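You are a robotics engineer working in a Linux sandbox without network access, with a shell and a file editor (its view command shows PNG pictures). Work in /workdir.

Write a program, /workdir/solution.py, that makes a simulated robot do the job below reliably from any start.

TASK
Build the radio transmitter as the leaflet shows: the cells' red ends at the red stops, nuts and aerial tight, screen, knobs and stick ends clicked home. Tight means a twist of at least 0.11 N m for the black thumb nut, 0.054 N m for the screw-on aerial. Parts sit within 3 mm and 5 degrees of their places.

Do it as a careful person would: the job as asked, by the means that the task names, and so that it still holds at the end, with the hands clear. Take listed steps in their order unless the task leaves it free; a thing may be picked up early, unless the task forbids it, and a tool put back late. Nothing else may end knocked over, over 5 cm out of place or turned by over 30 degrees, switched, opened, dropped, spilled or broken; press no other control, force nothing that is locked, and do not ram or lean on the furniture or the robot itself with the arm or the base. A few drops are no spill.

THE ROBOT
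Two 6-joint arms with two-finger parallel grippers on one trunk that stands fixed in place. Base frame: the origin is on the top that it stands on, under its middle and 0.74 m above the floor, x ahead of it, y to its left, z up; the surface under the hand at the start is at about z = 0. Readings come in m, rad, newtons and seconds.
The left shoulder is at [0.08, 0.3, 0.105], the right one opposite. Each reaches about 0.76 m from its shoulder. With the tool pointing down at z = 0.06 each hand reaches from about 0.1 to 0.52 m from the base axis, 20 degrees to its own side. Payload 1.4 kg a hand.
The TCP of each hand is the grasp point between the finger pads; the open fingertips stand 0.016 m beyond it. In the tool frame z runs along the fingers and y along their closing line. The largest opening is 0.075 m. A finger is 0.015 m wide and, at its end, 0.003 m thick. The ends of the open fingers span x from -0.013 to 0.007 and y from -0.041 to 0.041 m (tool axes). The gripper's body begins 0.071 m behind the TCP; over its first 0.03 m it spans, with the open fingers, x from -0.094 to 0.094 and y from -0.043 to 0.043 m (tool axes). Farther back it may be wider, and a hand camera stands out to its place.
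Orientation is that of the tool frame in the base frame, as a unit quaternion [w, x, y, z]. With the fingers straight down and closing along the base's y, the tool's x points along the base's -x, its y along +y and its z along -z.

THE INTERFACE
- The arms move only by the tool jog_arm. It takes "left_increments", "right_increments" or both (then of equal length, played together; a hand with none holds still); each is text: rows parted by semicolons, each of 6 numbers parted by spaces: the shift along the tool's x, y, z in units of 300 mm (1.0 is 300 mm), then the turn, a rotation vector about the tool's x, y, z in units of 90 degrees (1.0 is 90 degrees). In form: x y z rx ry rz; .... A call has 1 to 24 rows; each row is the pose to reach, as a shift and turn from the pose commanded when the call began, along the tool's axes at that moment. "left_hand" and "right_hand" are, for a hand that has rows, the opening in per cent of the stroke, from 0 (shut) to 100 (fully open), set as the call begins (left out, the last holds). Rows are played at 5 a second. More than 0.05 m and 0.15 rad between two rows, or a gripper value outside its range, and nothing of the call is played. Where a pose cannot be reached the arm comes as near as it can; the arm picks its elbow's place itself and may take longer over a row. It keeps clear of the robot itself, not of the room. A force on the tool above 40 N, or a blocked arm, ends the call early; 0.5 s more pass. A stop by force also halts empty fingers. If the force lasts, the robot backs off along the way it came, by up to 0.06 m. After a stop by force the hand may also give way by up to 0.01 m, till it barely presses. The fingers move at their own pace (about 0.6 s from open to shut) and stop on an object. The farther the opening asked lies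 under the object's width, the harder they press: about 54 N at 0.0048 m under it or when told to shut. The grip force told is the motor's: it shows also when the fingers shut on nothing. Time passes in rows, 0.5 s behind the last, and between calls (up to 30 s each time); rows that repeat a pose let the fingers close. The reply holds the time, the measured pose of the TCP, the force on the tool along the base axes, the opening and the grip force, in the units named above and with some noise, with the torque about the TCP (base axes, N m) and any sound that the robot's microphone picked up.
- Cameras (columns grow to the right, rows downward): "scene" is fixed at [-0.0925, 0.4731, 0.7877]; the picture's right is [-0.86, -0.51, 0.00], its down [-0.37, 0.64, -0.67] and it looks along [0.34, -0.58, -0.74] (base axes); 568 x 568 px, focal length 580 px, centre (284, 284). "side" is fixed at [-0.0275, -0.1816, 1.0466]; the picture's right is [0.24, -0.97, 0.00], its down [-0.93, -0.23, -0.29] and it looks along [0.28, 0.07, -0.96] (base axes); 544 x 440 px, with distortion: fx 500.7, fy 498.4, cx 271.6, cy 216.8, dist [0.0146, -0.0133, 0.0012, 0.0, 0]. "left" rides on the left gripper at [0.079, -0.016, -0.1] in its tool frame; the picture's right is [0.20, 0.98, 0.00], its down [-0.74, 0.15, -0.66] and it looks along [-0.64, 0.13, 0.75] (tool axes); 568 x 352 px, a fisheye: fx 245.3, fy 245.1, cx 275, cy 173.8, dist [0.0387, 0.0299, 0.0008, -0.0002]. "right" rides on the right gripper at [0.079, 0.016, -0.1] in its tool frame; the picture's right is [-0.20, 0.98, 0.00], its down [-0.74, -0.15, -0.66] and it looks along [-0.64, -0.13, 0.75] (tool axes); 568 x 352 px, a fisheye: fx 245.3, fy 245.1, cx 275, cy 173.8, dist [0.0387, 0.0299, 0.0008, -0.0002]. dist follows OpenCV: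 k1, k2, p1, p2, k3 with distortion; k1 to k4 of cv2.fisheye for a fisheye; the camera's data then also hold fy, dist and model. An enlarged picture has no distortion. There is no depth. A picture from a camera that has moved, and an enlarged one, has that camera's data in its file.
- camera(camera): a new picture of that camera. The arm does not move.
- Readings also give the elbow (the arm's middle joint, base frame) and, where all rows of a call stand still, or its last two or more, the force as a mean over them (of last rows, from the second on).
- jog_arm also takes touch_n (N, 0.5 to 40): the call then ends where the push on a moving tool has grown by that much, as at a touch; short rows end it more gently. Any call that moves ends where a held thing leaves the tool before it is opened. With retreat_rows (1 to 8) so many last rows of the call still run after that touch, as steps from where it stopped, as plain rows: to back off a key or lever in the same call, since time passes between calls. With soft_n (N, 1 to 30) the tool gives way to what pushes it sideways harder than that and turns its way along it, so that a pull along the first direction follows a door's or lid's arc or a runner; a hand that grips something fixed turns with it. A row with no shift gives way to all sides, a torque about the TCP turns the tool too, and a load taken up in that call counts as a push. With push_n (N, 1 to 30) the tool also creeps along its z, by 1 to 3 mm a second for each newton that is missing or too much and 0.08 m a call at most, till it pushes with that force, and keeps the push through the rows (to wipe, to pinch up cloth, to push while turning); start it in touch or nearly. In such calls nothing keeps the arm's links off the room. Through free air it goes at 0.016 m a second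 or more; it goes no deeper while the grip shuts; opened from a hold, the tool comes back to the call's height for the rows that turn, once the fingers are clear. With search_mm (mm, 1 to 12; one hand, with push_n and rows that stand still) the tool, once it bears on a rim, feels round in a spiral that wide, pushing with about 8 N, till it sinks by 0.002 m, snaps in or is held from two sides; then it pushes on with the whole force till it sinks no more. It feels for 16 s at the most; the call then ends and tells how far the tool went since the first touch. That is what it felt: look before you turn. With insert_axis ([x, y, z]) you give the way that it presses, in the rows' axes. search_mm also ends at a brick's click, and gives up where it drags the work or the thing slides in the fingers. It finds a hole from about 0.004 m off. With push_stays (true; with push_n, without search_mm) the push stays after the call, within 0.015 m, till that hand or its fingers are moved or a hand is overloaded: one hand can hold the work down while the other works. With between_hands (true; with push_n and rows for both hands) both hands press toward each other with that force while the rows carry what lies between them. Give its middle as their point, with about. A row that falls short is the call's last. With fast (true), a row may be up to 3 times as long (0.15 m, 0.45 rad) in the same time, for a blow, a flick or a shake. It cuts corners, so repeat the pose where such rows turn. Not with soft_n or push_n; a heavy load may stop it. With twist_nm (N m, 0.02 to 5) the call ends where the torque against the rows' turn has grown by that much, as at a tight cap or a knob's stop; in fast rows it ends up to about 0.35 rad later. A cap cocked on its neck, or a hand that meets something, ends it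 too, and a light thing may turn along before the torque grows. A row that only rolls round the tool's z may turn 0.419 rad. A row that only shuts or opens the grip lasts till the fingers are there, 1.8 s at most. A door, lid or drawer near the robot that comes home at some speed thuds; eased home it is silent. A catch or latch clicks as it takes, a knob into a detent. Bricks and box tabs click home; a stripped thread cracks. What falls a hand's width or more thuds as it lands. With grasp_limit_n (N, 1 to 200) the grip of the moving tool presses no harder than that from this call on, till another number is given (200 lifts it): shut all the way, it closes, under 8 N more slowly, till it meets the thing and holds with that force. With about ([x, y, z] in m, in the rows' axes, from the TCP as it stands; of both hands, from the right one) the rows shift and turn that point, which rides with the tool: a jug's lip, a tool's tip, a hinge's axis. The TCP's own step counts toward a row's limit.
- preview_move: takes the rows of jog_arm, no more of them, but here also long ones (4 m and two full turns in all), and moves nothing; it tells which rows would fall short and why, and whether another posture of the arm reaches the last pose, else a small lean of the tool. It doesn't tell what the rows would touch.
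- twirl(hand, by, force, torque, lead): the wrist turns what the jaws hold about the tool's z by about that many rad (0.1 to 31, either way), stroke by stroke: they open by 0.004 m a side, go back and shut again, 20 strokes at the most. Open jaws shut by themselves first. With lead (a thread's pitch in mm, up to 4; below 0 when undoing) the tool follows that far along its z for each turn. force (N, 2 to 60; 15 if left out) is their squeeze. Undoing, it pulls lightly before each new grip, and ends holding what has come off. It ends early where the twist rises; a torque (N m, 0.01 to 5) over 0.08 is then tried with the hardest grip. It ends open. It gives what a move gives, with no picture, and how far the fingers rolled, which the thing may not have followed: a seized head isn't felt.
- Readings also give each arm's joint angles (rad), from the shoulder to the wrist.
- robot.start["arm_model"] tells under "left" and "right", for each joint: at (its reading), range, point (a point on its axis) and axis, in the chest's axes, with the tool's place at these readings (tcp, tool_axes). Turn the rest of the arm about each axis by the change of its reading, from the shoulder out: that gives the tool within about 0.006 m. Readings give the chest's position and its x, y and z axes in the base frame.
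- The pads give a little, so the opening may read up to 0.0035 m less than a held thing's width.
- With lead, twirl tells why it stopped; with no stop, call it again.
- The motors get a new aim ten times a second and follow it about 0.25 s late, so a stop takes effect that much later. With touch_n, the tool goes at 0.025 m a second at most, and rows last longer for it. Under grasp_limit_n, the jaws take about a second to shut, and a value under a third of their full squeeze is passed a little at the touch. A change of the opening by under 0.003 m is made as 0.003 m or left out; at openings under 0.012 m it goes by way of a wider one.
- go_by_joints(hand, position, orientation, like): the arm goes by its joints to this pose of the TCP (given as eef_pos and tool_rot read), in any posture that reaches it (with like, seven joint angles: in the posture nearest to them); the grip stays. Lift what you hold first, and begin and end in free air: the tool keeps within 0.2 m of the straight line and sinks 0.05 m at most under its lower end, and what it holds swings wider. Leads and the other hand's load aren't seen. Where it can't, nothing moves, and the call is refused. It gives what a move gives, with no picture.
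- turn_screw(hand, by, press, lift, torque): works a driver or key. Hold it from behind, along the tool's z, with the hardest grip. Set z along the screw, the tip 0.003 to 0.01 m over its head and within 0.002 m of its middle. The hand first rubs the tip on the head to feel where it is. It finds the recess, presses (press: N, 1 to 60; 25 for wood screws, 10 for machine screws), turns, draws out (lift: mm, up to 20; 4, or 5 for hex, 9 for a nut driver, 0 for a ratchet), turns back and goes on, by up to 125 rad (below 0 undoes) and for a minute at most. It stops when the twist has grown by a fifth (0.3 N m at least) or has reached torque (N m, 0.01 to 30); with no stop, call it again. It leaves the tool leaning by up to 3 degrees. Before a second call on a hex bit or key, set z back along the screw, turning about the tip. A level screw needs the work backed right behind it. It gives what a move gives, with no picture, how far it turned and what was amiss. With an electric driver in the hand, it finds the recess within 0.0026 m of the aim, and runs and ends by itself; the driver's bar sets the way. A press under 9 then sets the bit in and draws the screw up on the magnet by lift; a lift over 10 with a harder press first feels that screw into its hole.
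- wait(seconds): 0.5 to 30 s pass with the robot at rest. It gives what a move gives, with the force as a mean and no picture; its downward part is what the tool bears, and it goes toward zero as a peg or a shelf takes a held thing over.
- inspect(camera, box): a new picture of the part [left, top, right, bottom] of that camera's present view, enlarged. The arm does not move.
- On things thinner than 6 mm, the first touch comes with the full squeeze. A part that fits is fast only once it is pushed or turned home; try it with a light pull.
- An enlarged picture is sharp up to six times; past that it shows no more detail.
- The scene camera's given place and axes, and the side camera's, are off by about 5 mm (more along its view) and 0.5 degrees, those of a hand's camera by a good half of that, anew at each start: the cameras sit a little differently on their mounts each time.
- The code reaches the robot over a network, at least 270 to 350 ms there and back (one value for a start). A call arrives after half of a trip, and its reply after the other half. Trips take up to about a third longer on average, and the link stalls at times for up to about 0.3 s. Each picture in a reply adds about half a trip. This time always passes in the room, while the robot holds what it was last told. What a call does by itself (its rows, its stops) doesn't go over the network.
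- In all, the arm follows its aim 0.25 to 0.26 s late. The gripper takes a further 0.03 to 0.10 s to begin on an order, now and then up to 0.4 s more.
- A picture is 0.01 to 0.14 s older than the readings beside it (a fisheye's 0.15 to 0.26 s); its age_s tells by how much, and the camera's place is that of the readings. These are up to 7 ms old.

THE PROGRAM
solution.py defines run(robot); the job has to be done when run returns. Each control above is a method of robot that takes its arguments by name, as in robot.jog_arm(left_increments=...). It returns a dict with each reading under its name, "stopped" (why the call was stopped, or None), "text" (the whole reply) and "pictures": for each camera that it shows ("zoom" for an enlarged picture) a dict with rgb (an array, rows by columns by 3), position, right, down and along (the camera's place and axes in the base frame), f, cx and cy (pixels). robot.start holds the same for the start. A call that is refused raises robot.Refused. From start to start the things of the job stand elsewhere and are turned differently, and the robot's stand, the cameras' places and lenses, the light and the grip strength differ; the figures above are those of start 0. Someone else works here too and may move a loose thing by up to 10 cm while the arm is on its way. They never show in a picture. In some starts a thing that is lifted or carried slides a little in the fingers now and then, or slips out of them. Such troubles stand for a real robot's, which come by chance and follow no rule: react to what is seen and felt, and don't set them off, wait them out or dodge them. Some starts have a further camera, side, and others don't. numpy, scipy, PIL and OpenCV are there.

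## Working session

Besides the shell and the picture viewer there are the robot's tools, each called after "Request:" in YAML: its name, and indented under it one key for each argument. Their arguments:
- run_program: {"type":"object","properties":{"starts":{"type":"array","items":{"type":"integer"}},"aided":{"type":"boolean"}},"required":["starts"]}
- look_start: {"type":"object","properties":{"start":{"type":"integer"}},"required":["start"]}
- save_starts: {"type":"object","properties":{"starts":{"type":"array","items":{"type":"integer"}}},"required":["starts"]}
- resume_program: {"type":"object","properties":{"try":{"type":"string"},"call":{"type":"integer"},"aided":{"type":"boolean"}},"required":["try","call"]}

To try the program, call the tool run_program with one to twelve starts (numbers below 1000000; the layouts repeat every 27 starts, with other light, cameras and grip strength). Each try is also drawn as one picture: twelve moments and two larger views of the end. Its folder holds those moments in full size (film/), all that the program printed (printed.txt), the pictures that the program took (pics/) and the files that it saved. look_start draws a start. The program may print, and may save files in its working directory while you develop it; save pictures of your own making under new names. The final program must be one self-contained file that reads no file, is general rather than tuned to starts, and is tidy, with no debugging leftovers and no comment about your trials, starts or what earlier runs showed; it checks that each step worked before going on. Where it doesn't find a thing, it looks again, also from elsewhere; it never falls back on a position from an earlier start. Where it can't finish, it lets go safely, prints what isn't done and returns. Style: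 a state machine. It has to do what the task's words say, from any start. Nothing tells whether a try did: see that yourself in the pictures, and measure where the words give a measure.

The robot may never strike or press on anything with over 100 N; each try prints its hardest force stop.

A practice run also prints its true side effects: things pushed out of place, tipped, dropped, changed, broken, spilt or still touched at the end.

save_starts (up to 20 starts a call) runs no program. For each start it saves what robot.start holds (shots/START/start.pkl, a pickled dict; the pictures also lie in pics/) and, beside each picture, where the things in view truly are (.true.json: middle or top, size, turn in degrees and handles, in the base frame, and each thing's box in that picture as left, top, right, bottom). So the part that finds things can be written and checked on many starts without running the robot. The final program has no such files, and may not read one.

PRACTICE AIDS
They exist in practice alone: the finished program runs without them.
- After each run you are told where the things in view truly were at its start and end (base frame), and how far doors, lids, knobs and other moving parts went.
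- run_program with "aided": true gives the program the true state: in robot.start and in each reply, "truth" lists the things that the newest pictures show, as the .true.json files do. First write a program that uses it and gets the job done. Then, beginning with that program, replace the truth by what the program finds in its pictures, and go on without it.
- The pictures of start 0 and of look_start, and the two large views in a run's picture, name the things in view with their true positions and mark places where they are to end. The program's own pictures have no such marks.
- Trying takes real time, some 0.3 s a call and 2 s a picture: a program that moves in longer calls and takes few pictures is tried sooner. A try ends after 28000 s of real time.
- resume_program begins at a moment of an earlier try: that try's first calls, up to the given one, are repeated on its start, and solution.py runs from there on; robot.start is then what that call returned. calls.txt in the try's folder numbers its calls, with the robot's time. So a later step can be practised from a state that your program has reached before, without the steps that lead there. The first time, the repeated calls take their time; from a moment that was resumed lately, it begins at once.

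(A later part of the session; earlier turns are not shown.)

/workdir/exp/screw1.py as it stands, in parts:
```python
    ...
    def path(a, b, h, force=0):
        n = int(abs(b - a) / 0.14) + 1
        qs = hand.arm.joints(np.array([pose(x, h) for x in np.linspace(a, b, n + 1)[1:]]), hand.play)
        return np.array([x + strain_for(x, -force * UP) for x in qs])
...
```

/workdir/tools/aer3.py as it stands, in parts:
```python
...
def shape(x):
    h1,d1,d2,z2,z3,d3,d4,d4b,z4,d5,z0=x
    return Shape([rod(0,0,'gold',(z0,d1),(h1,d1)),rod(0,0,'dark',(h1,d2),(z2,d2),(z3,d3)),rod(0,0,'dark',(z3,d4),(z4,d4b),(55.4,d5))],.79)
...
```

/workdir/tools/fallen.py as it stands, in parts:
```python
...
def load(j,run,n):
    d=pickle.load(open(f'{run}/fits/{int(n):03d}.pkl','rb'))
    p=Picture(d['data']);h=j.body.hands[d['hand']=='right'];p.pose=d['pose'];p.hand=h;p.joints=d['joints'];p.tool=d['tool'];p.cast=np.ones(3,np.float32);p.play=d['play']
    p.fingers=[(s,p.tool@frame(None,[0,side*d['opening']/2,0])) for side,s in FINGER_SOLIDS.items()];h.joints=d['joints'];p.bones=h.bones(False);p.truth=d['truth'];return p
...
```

Request:
run_program:
  starts: [351,352,354,355,357,359,360,361,363,375]

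```text
start 351: the program ran to its end; ended at 1860 s after 982 calls; force stops 0; side effects: none; picture: runs/034_start351/film.png
truly, at the start (base frame, m): transmitter back shell middle [0.172, 0.077, 0.026], turned -153.0 degrees; transmitter face shell middle [0.392, 0.077, 0.019], turned 92.0 degrees; main board middle [0.469, 0.205, 0.019], turned 176.0 degrees; radio module middle [0.347, -0.427, 0.023], turned 154.0 degrees; red stick gimbal middle [0.364, -0.088, 0.025], turned 10.0 degrees; toggle unit middle [0.17, -0.354, 0.026], turned 164.0 degrees; green round cell middle [0.152, -0.281, 0.009], turned 106.0 degrees; blue stick gimbal middle [0.249, 0.284, 0.025], turned -97.0 degrees; toggle unit middle [0.464, -0.289, 0.026], turned -157.0 degrees; green round cell middle [0.298, -0.179, 0.013], turned -95.0 degrees; display screen middle [0.35, -0.168, 0.01], turned -84.0 degrees; black thumb nut middle [0.323, -0.307, 0.009], turned -97.0 degrees; silver stick end middle [0.238, -0.37, 0.007], turned 10.0 degrees; yellow knob middle [0.468, -0.126, 0.008], turned 91.0 degrees; black thumb nut middle [0.26, -0.414, 0.009], turned -72.0 degrees; silver stick end middle [0.172, -0.527, 0.007], turned -44.0 degrees
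truly, at the end (base frame, m): transmitter back shell middle [0.172, 0.076, 0.026], turned -153.0 degrees; transmitter face shell middle [0.171, 0.076, 0.037], turned -153.0 degrees; main board middle [0.159, 0.1, 0.033], turned -152.0 degrees; radio module middle [0.196, 0.031, 0.027], turned -154.0 degrees; red stick gimbal middle [0.216, 0.082, 0.029], turned 28.0 degrees; toggle unit middle [0.249, 0.057, 0.03], turned 28.0 degrees; green round cell middle [0.115, 0.109, 0.02], turned -153.0 degrees; blue stick gimbal middle [0.141, 0.044, 0.029], turned -152.0 degrees; toggle unit middle [0.143, 0.002, 0.03], turned 28.0 degrees; green round cell middle [0.178, 0.141, 0.02], turned -153.0 degrees; display screen middle [0.159, 0.1, 0.026], turned -152.0 degrees; black thumb nut middle [0.237, 0.113, 0.05], turned -117.0 degrees; silver stick end middle [0.216, 0.082, 0.056], turned 56.0 degrees; yellow knob middle [0.111, 0.075, 0.049], turned 158.0 degrees; black thumb nut middle [0.105, 0.044, 0.05], turned 62.0 degrees; silver stick end middle [0.141, 0.044, 0.056], turned 71.0 degrees

start 352: the program ran to its end; ended at 1824 s after 958 calls; force stops 0; side effects: none; picture: runs/034_start352/film.png
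truly, at the start (base frame, m): transmitter back shell middle [0.291, 0.053, 0.026], turned -90.0 degrees; transmitter face shell middle [0.416, 0.235, 0.019], turned 3.0 degrees; main board middle [0.131, 0.159, 0.019], turned 18.0 degrees; radio module middle [0.489, -0.257, 0.023], turned -103.0 degrees; red stick gimbal middle [0.473, 0.081, 0.025], turned 80.0 degrees; toggle unit middle [0.161, 0.013, 0.026], turned -42.0 degrees; green round cell middle [0.145, -0.141, 0.012], turned -11.0 degrees; blue stick gimbal middle [0.28, 0.305, 0.025], turned 121.0 degrees; toggle unit middle [0.437, -0.019, 0.026], turned -22.0 degrees; green round cell middle [0.294, -0.129, 0.009], turned 110.0 degrees; display screen middle [0.37, -0.114, 0.01], turned 134.0 degrees; black thumb nut middle [0.426, -0.177, 0.009], turned -102.0 degrees; silver stick end middle [0.119, -0.233, 0.007], turned -80.0 degrees; yellow knob middle [0.485, -0.11, 0.008], turned -98.0 degrees; black thumb nut middle [0.337, -0.232, 0.009], turned -11.0 degrees; silver stick end middle [0.311, -0.326, 0.007], turned -44.0 degrees
truly, at the end (base frame, m): transmitter back shell middle [0.291, 0.051, 0.026], turned -89.0 degrees; transmitter face shell middle [0.29, 0.05, 0.037], turned -89.0 degrees; main board middle [0.263, 0.051, 0.033], turned -89.0 degrees; radio module middle [0.342, 0.052, 0.027], turned -90.0 degrees; red stick gimbal middle [0.305, 0.093, 0.029], turned 91.0 degrees; toggle unit middle [0.342, 0.111, 0.03], turned 1.0 degrees; green round cell middle [0.236, 0.015, 0.02], turned -89.0 degrees; blue stick gimbal middle [0.306, 0.009, 0.029], turned 91.0 degrees; toggle unit middle [0.343, -0.009, 0.03], turned -89.0 degrees; green round cell middle [0.235,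 0.085, 0.02], turned -89.0 degrees; display screen middle [0.263, 0.051, 0.026], turned -89.0 degrees; black thumb nut middle [0.287, 0.125, 0.05], turned -106.0 degrees; silver stick end middle [0.305, 0.093, 0.056], turned -16.0 degrees; yellow knob middle [0.264, -0.003, 0.049], turned -86.0 degrees; black thumb nut middle [0.289, -0.024, 0.05], turned 92.0 degrees; silver stick end middle [0.306, 0.009, 0.056], turned -136.0 degrees

start 354: the program ran to its end; ended at 1813 s after 963 calls; force stops 0; side effects: none; picture: runs/034_start354/film.png
truly, at the start (base frame, m): transmitter back shell middle [0.194, 0.084, 0.026], turned -106.0 degrees; transmitter face shell middle [0.408, 0.273, 0.019], turned -119.0 degrees; main board middle [0.391, 0.495, 0.019], turned -54.0 degrees; radio module middle [0.388, -0.335, 0.023], turned -149.0 degrees; red stick gimbal middle [0.176, 0.248, 0.025], turned -132.0 degrees; toggle unit middle [0.388, -0.146, 0.026], turned -36.0 degrees; green round cell middle [0.164, -0.094, 0.012], turned 19.0 degrees; blue stick gimbal middle [0.261, 0.295, 0.025], turned 167.0 degrees; toggle unit middle [0.204, -0.402, 0.026], turned 37.0 degrees; green round cell middle [0.307, -0.081, 0.009], turned -93.0 degrees; display screen middle [0.347, 0.005, 0.01], turned -113.0 degrees; black thumb nut middle [0.289, -0.17, 0.009], turned -89.0 degrees; silver stick end middle [0.124, -0.141, 0.007], turned -43.0 degrees; yellow knob middle [0.42, 0.067, 0.008], turned -143.0 degrees; black thumb nut middle [0.456, -0.144, 0.009], turned 99.0 degrees; silver stick end middle [0.163, -0.403, 0.007], turned -62.0 degrees
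truly, at the end (base frame, m): transmitter back shell middle [0.194, 0.082, 0.026], turned -107.0 degrees; transmitter face shell middle [0.193, 0.082, 0.037], turned -107.0 degrees; main board middle [0.167, 0.09, 0.033], turned -107.0 degrees; radio module middle [0.242, 0.068, 0.027], turned 72.0 degrees; red stick gimbal middle [0.219, 0.118, 0.029], turned 163.0 degrees; toggle unit middle [0.261, 0.124, 0.03], turned 164.0 degrees; green round cell middle [0.151, 0.132, 0.02], turned -107.0 degrees; blue stick gimbal middle [0.195, 0.039, 0.029], turned 163.0 degrees; toggle unit middle [0.226, 0.01, 0.03], turned 73.0 degrees; green round cell middle [0.13, 0.065, 0.02], turned -106.0 degrees; display screen middle [0.167, 0.09, 0.026], turned -108.0 degrees; black thumb nut middle [0.212, 0.155, 0.05], turned 30.0 degrees; silver stick end middle [0.219, 0.118, 0.056], turned 40.0 degrees; yellow knob middle [0.183, 0.142, 0.049], turned -114.0 degrees; black thumb nut middle [0.169, 0.012, 0.05], turned 147.0 degrees; silver stick end middle [0.195, 0.039, 0.056], turned 26.0 degrees

start 355: the program ran to its end; ended at 838 s after 461 calls; force stops 0; side effects: tx cell left on the floor; picture: runs/034_start355/film.png
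truly, at the start (base frame, m): transmitter back shell middle [0.169, 0.12, 0.026], turned 156.0 degrees; transmitter face shell middle [0.403, 0.257, 0.019], turned 143.0 degrees; main board middle [0.226, 0.448, 0.019], turned 122.0 degrees; radio module middle [0.163, -0.194, 0.023], turned -138.0 degrees; red stick gimbal middle [0.248, 0.282, 0.025], turned 157.0 degrees; toggle unit middle [0.483, -0.039, 0.026], turned -69.0 degrees; green round cell middle [0.18, -0.103, 0.013], turned -67.0 degrees; blue stick gimbal middle [0.327, 0.065, 0.025], turned -81.0 degrees; toggle unit middle [0.2, -0.424, 0.026], turned 11.0 degrees; green round cell middle [0.225, -0.084, 0.013], turned -67.0 degrees; display screen middle [0.344, -0.127, 0.01], turned 17.0 degrees; black thumb nut middle [0.244, -0.21, 0.009], turned -33.0 degrees; silver stick end middle [0.32, -0.307, 0.007], turned -75.0 degrees; yellow knob middle [0.441, -0.046, 0.008], turned 102.0 degrees; black thumb nut middle [0.258, -0.31, 0.009], turned -161.0 degrees; silver stick end middle [0.205, -0.36, 0.007], turned -166.0 degrees
truly, at the end (base frame, m): transmitter back shell middle [0.169, 0.12, 0.026], turned 156.0 degrees; transmitter face shell middle [0.403, 0.257, 0.019], turned 143.0 degrees; main board middle [0.18, 0.145, 0.033], turned 156.0 degrees; radio module middle [0.163, -0.194, 0.023], turned -138.0 degrees; red stick gimbal middle [0.271, 0.198, 0.025], turned 159.0 degrees; toggle unit middle [0.483, -0.039, 0.026], turned -69.0 degrees; green round cell middle [-0.135, -0.184, -0.731], turned 160.0 degrees; blue stick gimbal middle [0.327, 0.065, 0.025], turned -81.0 degrees; toggle unit middle [0.2, -0.424, 0.026], turned 11.0 degrees; green round cell middle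 [0.223, 0.156, 0.02], turned 156.0 degrees; display screen middle [0.18, 0.145, 0.026], turned 157.0 degrees; black thumb nut middle [0.244, -0.21, 0.009], turned -33.0 degrees; silver stick end middle [0.32, -0.307, 0.007], turned -75.0 degrees; yellow knob middle [0.441, -0.046, 0.008], turned 102.0 degrees; black thumb nut middle [0.258, -0.31, 0.009], turned -161.0 degrees; silver stick end middle [0.205, -0.36, 0.007], turned -166.0 degrees
Not done: cell, toggle, toggle, module, red gimbal, blue gimbal, face shell, thumb nut, thumb nut, knob, knob, stick end, stick end, aerial - the cell is nowhere to be seen

start 357: the program ran to its end; ended at 1768 s after 912 calls; force stops 0; side effects: none; picture: runs/034_start357/film.png
truly, at the start (base frame, m): transmitter back shell middle [0.291, -0.047, 0.026], turned -90.0 degrees; transmitter face shell middle [0.334, 0.174, 0.019], turned -83.0 degrees; main board middle [0.298, 0.35, 0.019], turned 159.0 degrees; radio module middle [0.435, -0.156, 0.023], turned 163.0 degrees; red stick gimbal middle [0.451, -0.071, 0.025], turned -5.0 degrees; toggle unit middle [0.114, -0.113, 0.026], turned -107.0 degrees; green round cell middle [0.176, -0.31, 0.009], turned 163.0 degrees; blue stick gimbal middle [0.105, -0.037, 0.025], turned 20.0 degrees; toggle unit middle [0.467, -0.325, 0.026], turned -129.0 degrees; green round cell middle [0.273, -0.197, 0.013], turned -65.0 degrees; display screen middle [0.349, -0.217, 0.01], turned 27.0 degrees; black thumb nut middle [0.32, -0.326, 0.009], turned 144.0 degrees; silver stick end middle [0.344, -0.37, 0.007], turned -62.0 degrees; yellow knob middle [0.418, -0.205, 0.008], turned 10.0 degrees; black thumb nut middle [0.338, -0.465, 0.009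], turned 155.0 degrees; silver stick end middle [0.098, -0.455, 0.007], turned -83.0 degrees
truly, at the end (base frame, m): transmitter back shell middle [0.291, -0.048, 0.026], turned -89.0 degrees; transmitter face shell middle [0.29, -0.048, 0.037], turned -89.0 degrees; main board middle [0.262, -0.049, 0.033], turned -89.0 degrees; radio module middle [0.342, -0.047, 0.027], turned 90.0 degrees; red stick gimbal middle [0.304, -0.006, 0.029], turned 91.0 degrees; toggle unit middle [0.341, 0.013, 0.03], turned 1.0 degrees; green round cell middle [0.236, -0.085, 0.02], turned -88.0 degrees; blue stick gimbal middle [0.306, -0.09, 0.029], turned 1.0 degrees; toggle unit middle [0.344, -0.107, 0.03], turned -88.0 degrees; green round cell middle [0.235, -0.014, 0.02], turned -89.0 degrees; display screen middle [0.262, -0.049, 0.026], turned -89.0 degrees; black thumb nut middle [0.286, 0.026, 0.05], turned 77.0 degrees; silver stick end middle [0.304, -0.006, 0.056], turned 127.0 degrees; yellow knob middle [0.262, 0.005, 0.049], turned 0.0 degrees; black thumb nut middle [0.289, -0.123, 0.05], turned -160.0 degrees; silver stick end middle [0.306, -0.09, 0.056], turned -157.0 degrees

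start 359: the program ran to its end; ended at 1721 s after 901 calls; force stops 0; side effects: none; picture: runs/034_start359/film.png
truly, at the start (base frame, m): transmitter back shell middle [0.233, 0.154, 0.026], turned 44.0 degrees; transmitter face shell middle [0.407, 0.366, 0.019], turned -1.0 degrees; main board middle [0.395, 0.508, 0.019], turned -170.0 degrees; radio module middle [0.16, -0.06, 0.023], turned 128.0 degrees; red stick gimbal middle [0.429, 0.197, 0.025], turned -15.0 degrees; toggle unit middle [0.228, -0.115, 0.026], turned -23.0 degrees; green round cell middle [0.233, -0.006, 0.013], turned -95.0 degrees; blue stick gimbal middle [0.28, 0.496, 0.025], turned -117.0 degrees; toggle unit middle [0.251, -0.308, 0.026], turned 5.0 degrees; green round cell middle [0.281, -0.009, 0.013], turned -95.0 degrees; display screen middle [0.446, 0.129, 0.01], turned -7.0 degrees; black thumb nut middle [0.273, -0.127, 0.009], turned 6.0 degrees; silver stick end middle [0.28, -0.177, 0.007], turned 48.0 degrees; yellow knob middle [0.415, -0.009, 0.008], turned 37.0 degrees; black thumb nut middle [0.355, -0.155, 0.009], turned -119.0 degrees; silver stick end middle [0.217, -0.262, 0.007], turned -130.0 degrees
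truly, at the end (base frame, m): transmitter back shell middle [0.234, 0.153, 0.026], turned 44.0 degrees; transmitter face shell middle [0.235, 0.154, 0.037], turned 44.0 degrees; main board middle [0.254, 0.134, 0.033], turned 44.0 degrees; radio module middle [0.198, 0.19, 0.027], turned -137.0 degrees; red stick gimbal middle [0.194, 0.135, 0.029], turned 44.0 degrees; toggle unit middle [0.155, 0.148, 0.03], turned 45.0 degrees; green round cell middle [0.248, 0.09, 0.02], turned 44.0 degrees; blue stick gimbal middle [0.254, 0.194, 0.029], turned -136.0 degrees; toggle unit middle [0.241, 0.232, 0.03], turned 135.0 degrees; green round cell middle [0.299, 0.139, 0.02], turned 44.0 degrees; display screen middle [0.254, 0.134, 0.026], turned 44.0 degrees; black thumb nut middle [0.183, 0.099, 0.05], turned 129.0 degrees; silver stick end middle [0.254, 0.194, 0.056], turned 98.0 degrees; yellow knob middle [0.216, 0.096, 0.049], turned -77.0 degrees; black thumb nut middle [0.289, 0.203, 0.05], turned -20.0 degrees; silver stick end middle [0.194, 0.135, 0.056], turned 88.0 degrees

start 360: the program ran to its end; ended at 1961 s after 988 calls; force stops 0; side effects: none; picture: runs/034_start360/film.png
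truly, at the start (base frame, m): transmitter back shell middle [0.382, 0.091, 0.026], turned -16.0 degrees; transmitter face shell middle [0.38, 0.293, 0.019], turned -94.0 degrees; main board middle [0.535, 0.445, 0.019], turned -48.0 degrees; radio module middle [0.508, -0.259, 0.023], turned -172.0 degrees; red stick gimbal middle [0.166, 0.161, 0.025], turned 173.0 degrees; toggle unit middle [0.11, -0.006, 0.026], turned 83.0 degrees; green round cell middle [0.282, -0.135, 0.009], turned 174.0 degrees; blue stick gimbal middle [0.247, 0.45, 0.025], turned 51.0 degrees; toggle unit middle [0.364, -0.194, 0.026], turned -53.0 degrees; green round cell middle [0.282, -0.059, 0.013], turned -95.0 degrees; display screen middle [0.388, -0.052, 0.01], turned 65.0 degrees; black thumb nut middle [0.19, -0.146, 0.009], turned 125.0 degrees; silver stick end middle [0.286, -0.271, 0.007], turned 117.0 degrees; yellow knob middle [0.454, -0.117, 0.008], turned -83.0 degrees; black thumb nut middle [0.273, -0.226, 0.009], turned -24.0 degrees; silver stick end middle [0.228, -0.204, 0.007], turned 154.0 degrees
truly, at the end (base frame, m): transmitter back shell middle [0.381, 0.092, 0.026], turned -15.0 degrees; transmitter face shell middle [0.38, 0.091, 0.037], turned -15.0 degrees; main board middle [0.374, 0.065, 0.033], turned -16.0 degrees; radio module middle [0.395, 0.141, 0.027], turned -17.0 degrees; red stick gimbal middle [0.344, 0.116, 0.029], turned -105.0 degrees; toggle unit middle [0.453, 0.127, 0.03], turned -105.0 degrees; green round cell middle [0.401, 0.03, 0.02], turned -15.0 degrees; blue stick gimbal middle [0.425, 0.095, 0.029], turned 75.0 degrees; toggle unit middle [0.337, 0.157, 0.03], turned -15.0 degrees; green round cell middle [0.332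, 0.047, 0.02], turned -15.0 degrees; display screen middle [0.374, 0.065, 0.026], turned -16.0 degrees; black thumb nut middle [0.309, 0.108, 0.05], turned 179.0 degrees; silver stick end middle [0.425, 0.095, 0.056], turned 169.0 degrees; yellow knob middle [0.426, 0.05, 0.049], turned 18.0 degrees; black thumb nut middle [0.452, 0.069, 0.05], turned 52.0 degrees; silver stick end middle [0.344, 0.116, 0.056], turned -21.0 degrees

start 361: the program ran to its end; ended at 1831 s after 951 calls; force stops 0; side effects: none; picture: runs/034_start361/film.png
truly, at the start (base frame, m): transmitter back shell middle [0.291, 0.053, 0.026], turned -90.0 degrees; transmitter face shell middle [0.372, 0.324, 0.019], turned 167.0 degrees; main board middle [0.421, 0.09, 0.019], turned -76.0 degrees; radio module middle [0.541, -0.14, 0.023], turned 15.0 degrees; red stick gimbal middle [0.108, 0.146, 0.025], turned -69.0 degrees; toggle unit middle [0.418, -0.038, 0.026], turned 25.0 degrees; green round cell middle [0.138, -0.093, 0.009], turned -112.0 degrees; blue stick gimbal middle [0.135, 0.006, 0.025], turned -116.0 degrees; toggle unit middle [0.402, -0.135, 0.026], turned 111.0 degrees; green round cell middle [0.295, -0.118, 0.013], turned -86.0 degrees; display screen middle [0.356, -0.146, 0.01], turned -107.0 degrees; black thumb nut middle [0.447, -0.088, 0.009], turned -130.0 degrees; silver stick end middle [0.229, -0.188, 0.007], turned 3.0 degrees; yellow knob middle [0.47, -0.041, 0.008], turned -34.0 degrees; black thumb nut middle [0.274, -0.284, 0.009], turned 119.0 degrees; silver stick end middle [0.338, -0.333, 0.007], turned -122.0 degrees
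truly, at the end (base frame, m): transmitter back shell middle [0.291, 0.049, 0.026], turned -90.0 degrees; transmitter face shell middle [0.291, 0.048, 0.037], turned -90.0 degrees; main board middle [0.263, 0.048, 0.033], turned -90.0 degrees; radio module middle [0.342, 0.049, 0.027], turned 88.0 degrees; red stick gimbal middle [0.306, 0.091, 0.029], turned -90.0 degrees; toggle unit middle [0.344, 0.109, 0.03], turned 90.0 degrees; green round cell middle [0.236, 0.014, 0.02], turned -90.0 degrees; blue stick gimbal middle [0.306, 0.007, 0.029], turned -180.0 degrees; toggle unit middle [0.343, -0.011, 0.03], turned 90.0 degrees; green round cell middle [0.237, 0.084, 0.02], turned -90.0 degrees; display screen middle [0.263, 0.048, 0.026], turned -90.0 degrees; black thumb nut middle [0.288, 0.123, 0.05], turned -70.0 degrees; silver stick end middle [0.306, 0.091, 0.056], turned 159.0 degrees; yellow knob middle [0.263, 0.102, 0.049], turned -147.0 degrees; black thumb nut middle [0.289, -0.026, 0.05], turned 29.0 degrees; silver stick end middle [0.306, 0.007, 0.056], turned -35.0 degrees

start 363: the program ran to its end; ended at 1714 s after 881 calls; force stops 0; side effects: none; picture: runs/034_start363/film.png
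truly, at the start (base frame, m): transmitter back shell middle [0.177, 0.076, 0.026], turned -6.0 degrees; transmitter face shell middle [0.398, 0.338, 0.019], turned 107.0 degrees; main board middle [0.21, 0.25, 0.019], turned 17.0 degrees; radio module middle [0.39, -0.282, 0.023], turned 21.0 degrees; red stick gimbal middle [0.339, 0.131, 0.025], turned -147.0 degrees; toggle unit middle [0.144, -0.034, 0.026], turned 67.0 degrees; green round cell middle [0.315, 0.054, 0.009], turned -127.0 degrees; blue stick gimbal middle [0.422, 0.036, 0.025], turned 141.0 degrees; toggle unit middle [0.24, -0.2, 0.026], turned 48.0 degrees; green round cell middle [0.294, -0.054, 0.011], turned -88.0 degrees; display screen middle [0.373, -0.057, 0.01], turned -68.0 degrees; black thumb nut middle [0.299, -0.174, 0.009], turned -175.0 degrees; silver stick end middle [0.085, -0.109, 0.007], turned -77.0 degrees; yellow knob middle [0.467, -0.045, 0.008], turned 83.0 degrees; black thumb nut middle [0.439, -0.217, 0.009], turned 22.0 degrees; silver stick end middle [0.241, -0.296, 0.007], turned 41.0 degrees
truly, at the end (base frame, m): transmitter back shell middle [0.181, 0.074, 0.026], turned -6.0 degrees; transmitter face shell middle [0.18, 0.074, 0.037], turned -6.0 degrees; main board middle [0.178, 0.046, 0.033], turned -5.0 degrees; radio module middle [0.185, 0.125, 0.027], turned 173.0 degrees; red stick gimbal middle [0.14, 0.093, 0.029], turned -96.0 degrees; toggle unit middle [0.126, 0.131, 0.03], turned -5.0 degrees; green round cell middle [0.14, 0.023, 0.02], turned -6.0 degrees; blue stick gimbal middle [0.223, 0.084, 0.029], turned 174.0 degrees; toggle unit middle [0.245, 0.12, 0.03], turned 175.0 degrees; green round cell middle [0.21, 0.016, 0.02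], turned -6.0 degrees; display screen middle [0.178, 0.046, 0.026], turned -6.0 degrees; black thumb nut middle [0.106, 0.078, 0.05], turned -122.0 degrees; silver stick end middle [0.14, 0.093, 0.056], turned 22.0 degrees; yellow knob middle [0.124, 0.051, 0.049], turned 143.0 degrees; black thumb nut middle [0.255, 0.064, 0.05], turned 20.0 degrees; silver stick end middle [0.223, 0.084, 0.056], turned -158.0 degrees

start 375: the program ran to its end; ended at 1843 s after 972 calls; force stops 0; side effects: none; picture: runs/034_start375/film.png
truly, at the start (base frame, m): transmitter back shell middle [0.226, 0.129, 0.026], turned 164.0 degrees; transmitter face shell middle [0.434, 0.59, 0.019], turned -11.0 degrees; main board middle [0.22, 0.429, 0.019], turned -170.0 degrees; radio module middle [0.291, -0.257, 0.023], turned -81.0 degrees; red stick gimbal middle [0.278, 0.325, 0.025], turned -79.0 degrees; toggle unit middle [0.343, 0.25, 0.026], turned -24.0 degrees; green round cell middle [0.069, 0.093, 0.009], turned 151.0 degrees; blue stick gimbal middle [0.182, 0.298, 0.025], turned 131.0 degrees; toggle unit middle [0.175, 0.01, 0.026], turned 151.0 degrees; green round cell middle [0.259, -0.1, 0.009], turned -3.0 degrees; display screen middle [0.363, -0.033, 0.01], turned -102.0 degrees; black thumb nut middle [0.475, -0.064, 0.009], turned -73.0 degrees; silver stick end middle [0.219, -0.165, 0.007], turned -81.0 degrees; yellow knob middle [0.403, 0.114, 0.008], turned -155.0 degrees; black thumb nut middle [0.415, -0.026, 0.009], turned -169.0 degrees; silver stick end middle [0.221, -0.206, 0.007], turned 128.0 degrees
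truly, at the end (base frame, m): transmitter back shell middle [0.225, 0.129, 0.026], turned 165.0 degrees; transmitter face shell middle [0.226, 0.13, 0.037], turned 165.0 degrees; main board middle [0.233, 0.156, 0.033], turned 166.0 degrees; radio module middle [0.213, 0.08, 0.027], turned -16.0 degrees; red stick gimbal middle [0.262, 0.106, 0.029], turned 165.0 degrees; toggle unit middle [0.154, 0.094, 0.03], turned -15.0 degrees; green round cell middle [0.274, 0.174, 0.02], turned 165.0 degrees; blue stick gimbal middle [0.182, 0.126, 0.029], turned 75.0 degrees; toggle unit middle [0.27, 0.064, 0.03], turned 166.0 degrees; green round cell middle [0.205, 0.192, 0.02], turned 165.0 degrees; display screen middle [0.233, 0.156, 0.026], turned 166.0 degrees; black thumb nut middle [0.154, 0.151, 0.05], turned -20.0 degrees; silver stick end middle [0.262, 0.106, 0.056], turned 20.0 degrees; yellow knob middle [0.285, 0.143, 0.049], turned 70.0 degrees; black thumb nut middle [0.298, 0.113, 0.05], turned -30.0 degrees; silver stick end middle [0.182, 0.126, 0.056], turned -93.0 degrees
```

```bash
cd /workdir; cp solution.py /workdir/final_034.py; python - <<'E'
import cv2,numpy as np,glob,os
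tiles=[]
for s in (351,352,354,357,359,360,361,363,375):
    p=sorted(glob.glob(f'runs/034_start{s}/pics/*zoom*.png'),key=lambda f:int(os.path.basename(f).split('_')[0]))
    im=cv2.imread(p[-1]); im=cv2.resize((255*(im/255.)**.8).astype(np.uint8),(400,400)); cv2.putText(im,str(s),(4,20),0,.7,(0,0,255),2); tiles.append(im)
cv2.imwrite('view/m.jpg',np.vstack([np.hstack(tiles[i:i+3]) for i in (0,3,6)]))
tiles=[]
E
ls runs/034_start355/pics | wc -l; ls runs/034_start355/pics | tail -3; ls runs/034_start355/film; ls runs/034_start351/film; awk 'NR>=150 && NR<=330' runs/034_start355/calls.txt | awk '{printf "%s:%s:%s ", $1,$2,substr($4,1,3)}'
```

```text
328
502_zoom.png
504_zoom.json
504_zoom.png
00_0s.png
01_14s.png
02_60s.png
03_90s.png
04_137s.png
05_198s.png
06_282s.png
07_349s.png
08_491s.png
09_607s.png
10_792s.png
11_838s.png
00_0s.png
01_50s.png
02_109s.png
03_162s.png
04_276s.png
05_426s.png
06_655s.png
07_852s.png
08_1063s.png
09_1247s.png
10_1537s.png
11_1860s.png
150:299.6:ins 151:301.1:jog 152:302.1:jog 153:303.1:jog 154:304.1:jog 155:305.5:jog 156:306.9:jog 157:307.8:jog 158:309.4:jog 159:311.0:jog 160:312.0:jog 161:313.0:go_ 162:314.4:jog 163:315.4:go_ 164:316.6:jog 165:317.6:go_ 166:318.6:jog 167:319.6:go_ 168:320.8:jog 169:322.4:jog 170:323.9:jog 171:324.1:ins 172:326.0:jog 173:327.0:jog 174:327.2:ins 175:328.8:jog 176:329.1:ins 177:330.5:jog 178:331.5:jog 179:332.7:jog 180:334.1:jog 181:335.5:jog 182:336.4:jog 183:338.0:jog 184:339.6:jog 185:340.6:jog 186:341.6:go_ 187:342.8:jog 188:343.8:go_ 189:345.0:jog 190:346.0:go_ 191:347.0:jog 192:348.0:go_ 193:349.2:jog 194:351.0:jog 195:357.6:jog 196:357.9:ins 197:359.6:jog 198:361.2:jog 199:362.4:jog 200:363.6:jog 201:365.4:jog 202:365.7:ins 203:369.5:jog 204:370.9:jog 205:371.1:pre 206:371.4:pre 207:377.1:jog 208:377.3:ins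 209:379.7:jog 210:381.3:jog 211:383.1:jog 212:384.7:jog 213:384.9:ins 214:390.0:jog 215:390.3:ins 216:391.8:jog 217:393.2:jog 218:393.5:ins 219:394.9:jog 220:395.9:jog 221:396.9:jog 222:397.9:jog 223:399.2:jog 224:400.6:jog 225:402.2:jog 226:403.8:jog 227:405.4:jog 228:407.0:jog 229:408.1:jog 230:409.3:jog 231:411.1:jog 232:411.4:ins 233:415.2:jog 234:416.4:jog 235:416.6:pre 236:416.9:pre 237:421.8:jog 238:422.0:ins 239:424.5:jog 240:426.1:jog 241:427.1:jog 242:428.1:jog 243:429.9:jog 244:431.5:jog 245:431.7:ins 246:437.4:jog 247:437.7:ins 248:439.2:jog 249:439.5:ins 250:440.9:jog 251:441.9:jog 252:442.8:jog 253:443.8:jog 254:445.2:jog 255:446.6:jog 256:447.6:jog 257:448.6:jog 258:449.8:jog 259:450.9:jog 260:452.7:jog 261:453.0:ins 262:458.0:jog 263:458.3:pre 264:458.6:pre 265:463.8:jog 266:464.1:ins 267:466.6:jog 268:468.2:jog 269:470.0:jog 270:471.6:jog 271:471.9:ins 272:473.6:jog 273:474.6:go_ 274:476.0:jog 275:479.5:jog 276:479.7:ins 277:483.7:jog 278:484.0:ins 279:487.3:jog 280:487.6:ins 281:490.7:jog 282:491.0:ins 283:493.1:jog 284:493.4:ins 285:495.4:jog 286:495.7:ins 287:499.4:jog 288:502.7:jog 289:502.9:ins 290:508.6:jog 291:508.8:ins 292:513.1:jog 293:513.4:ins 294:515.5:jog 295:515.8:ins 296:518.5:jog 297:522.3:jog 298:522.6:ins 299:524.5:jog 300:524.8:ins 301:530.8:jog 302:532.6:jog 303:532.9:ins 304:535.5:jog 305:535.7:ins 306:538.0:jog 307:538.3:ins 308:541.0:jog 309:541.3:ins 310:544.2:jog 311:544.5:ins 312:546.7:jog 313:546.9:ins 314:552.6:jog 315:552.9:ins 316:554.8:jog 317:555.1:ins 318:557.6:jog 319:557.9:ins 320:560.4:jog 321:560.7:ins 322:566.6:jog 323:568.8:jog 324:569.1:ins 325:573.2:jog 326:573.5:ins 327:575.8:jog 328:576.1:ins 329:581.4:jog 330:581.7:ins 
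```

View /workdir/view/m.jpg

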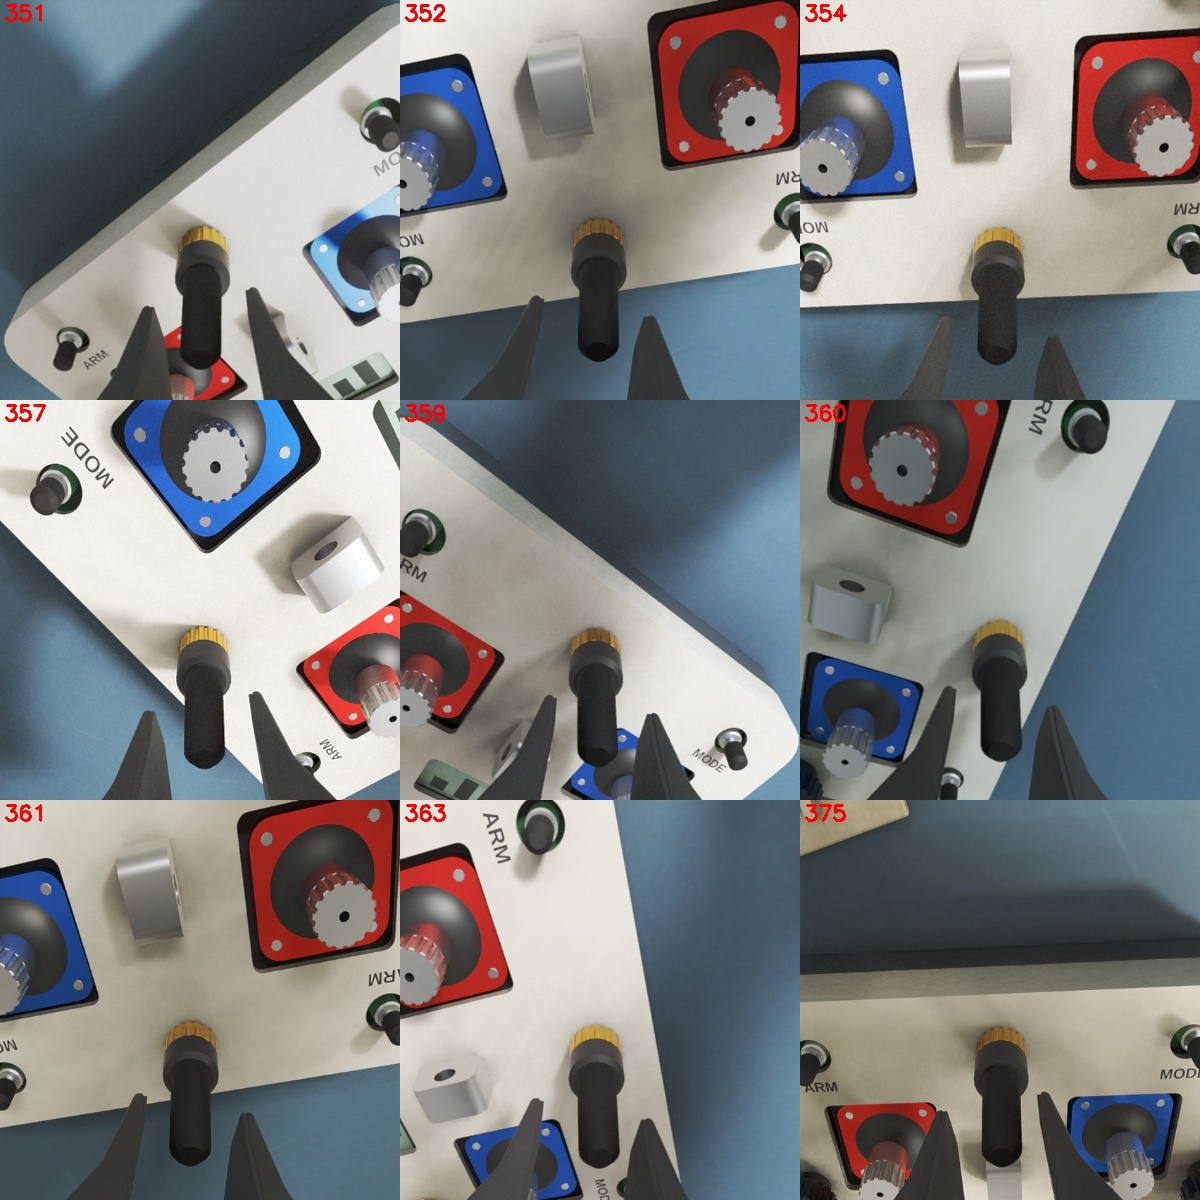

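```bash
cd /workdir; python - <<'E'
import cv2,numpy as np,glob,os,json
p=sorted(glob.glob(f'runs/034_start355/pics/*zoom*.png'),key=lambda f:int(os.path.basename(f).split('_')[0]))
calls=[l.split() for l in open('runs/034_start355/calls.txt') if 'inspect' in l]
print(len(p),len(calls))
tiles=[]
for f,c in zip(p,calls):
    if 200<=int(c[0])<=282:
        im=cv2.imread(f); im=cv2.resize((255*(im/255.)**.8).astype(np.uint8),(300,300)); d=json.load(open(f[:-3]+'json'))
        cv2.putText(im,c[0]+' '+str(np.round(d['position'],2)),(4,16),0,.5,(0,0,255),1); tiles.append(im)
tiles+= [tiles[0]*0]*(-len(tiles)%5)
cv2.imwrite('view/m.jpg',np.vstack([np.hstack(tiles[i:i+5]) for i in range(0,len(tiles),5)]))
E
```

```text
156 156
```

View /workdir/view/m.jpg

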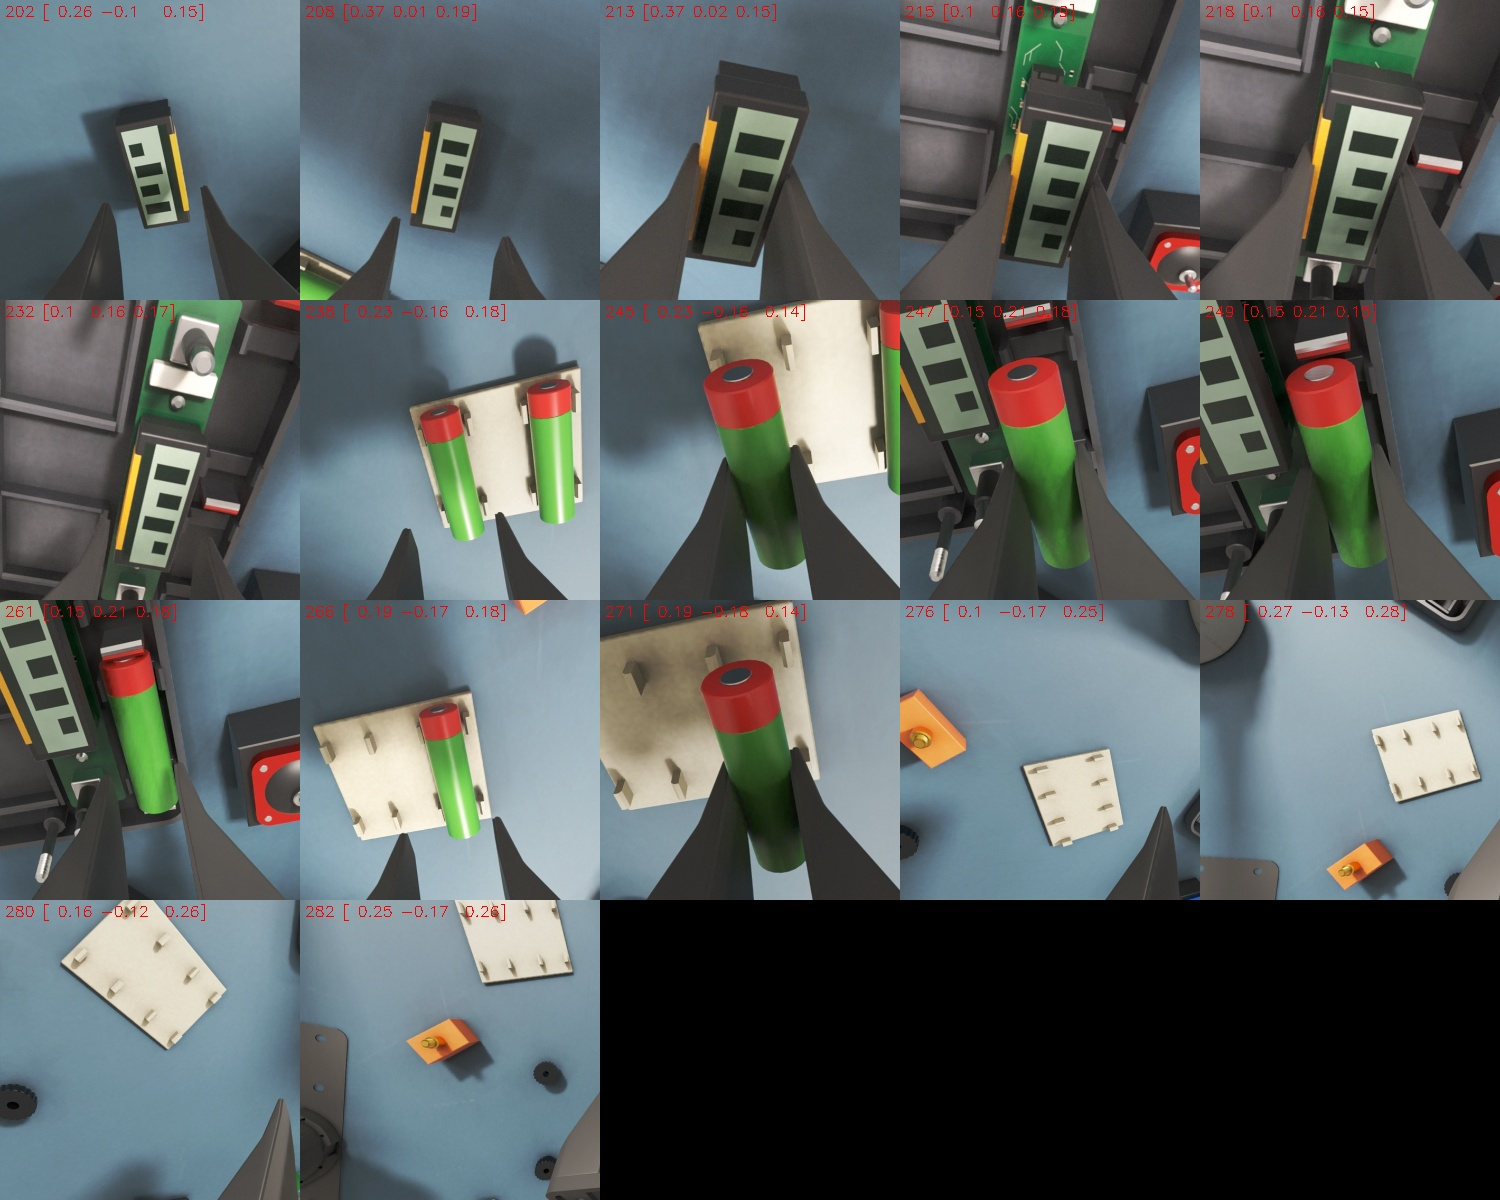

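```bash
cd /workdir; python - <<'E'
import cv2,numpy as np,glob,os,json
tiles=[]
for s in (351,352,354,357,359,360,361,363,375):
    p=sorted(glob.glob(f'runs/034_start{s}/pics/*zoom*.png'),key=lambda f:int(os.path.basename(f).split('_')[0]))
    f=sorted(glob.glob(f'runs/034_start{s}/film/11_*'))[0]; im=cv2.imread(f)
    d=json.load(open(sorted(glob.glob(f'runs/034_start{s}/pics/*scene*.json'))[0]))
    c={351:(.172,.076),352:(.291,.051),354:(.194,.082),357:(.291,-.048),359:(.234,.153),360:(.381,.092),361:(.291,.049),363:(.181,.074),375:(.225,.129)}[s]
    r=np.array([*c,.04])-d['position']; k=im.shape[0]/568
    u,v=[int(k*(d[a]+d['f']*(r@d[b])/(r@d['along']))) for a,b in (('cx','right'),('cy','down'))]
    h=int(75*k); t=cv2.resize(np.pad(im,((h,h),(h,h),(0,0)))[v:v+2*h,u:u+2*h],(360,360),interpolation=cv2.INTER_CUBIC); cv2.putText(t,str(s),(4,20),0,.7,(0,0,255),2); tiles.append(t)
cv2.imwrite('view/m.jpg',np.vstack([np.hstack(tiles[i:i+3]) for i in (0,3,6)]))
E
```

```text
(no output)
```

View /workdir/view/m.jpg

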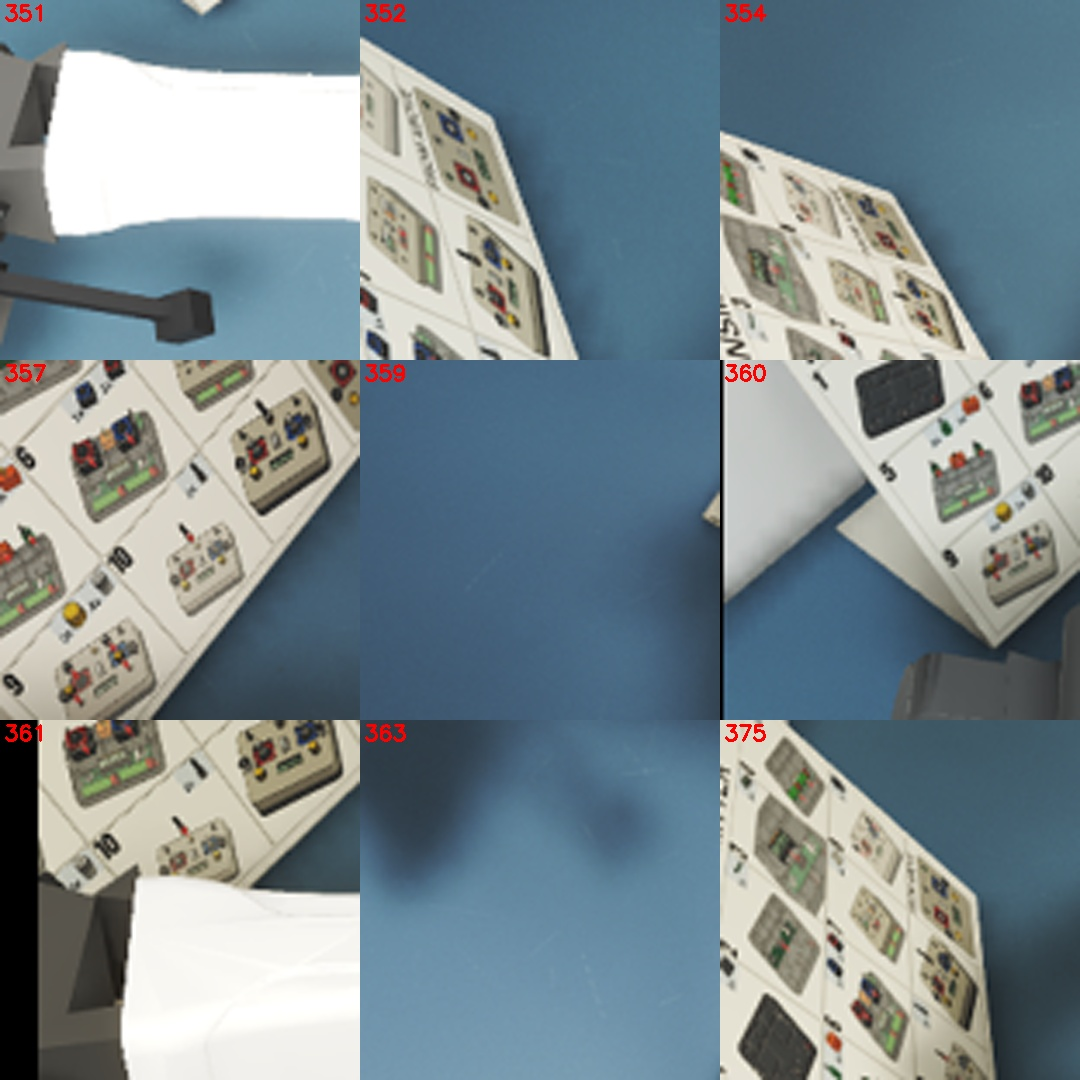

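```bash
cd /workdir; python - <<'E'
import cv2,numpy as np,glob,os,json
tiles=[]
for s in (351,352,354,357,359,360,361,363,375):
    im=cv2.imread(sorted(glob.glob(f'runs/034_start{s}/film/11_*'))[0]); 
    hsv=cv2.cvtColor(im,cv2.COLOR_BGR2HSV); first=im.shape
    t=cv2.resize(im,(430,430),interpolation=cv2.INTER_AREA); cv2.putText(t,str(s),(4,20),0,.7,(0,0,255),2); tiles.append(t)
print(first)
cv2.imwrite('view/m.jpg',np.vstack([np.hstack(tiles[i:i+3]) for i in (0,3,6)]),[1,95])
E
```

```text
(400, 640, 3)
```

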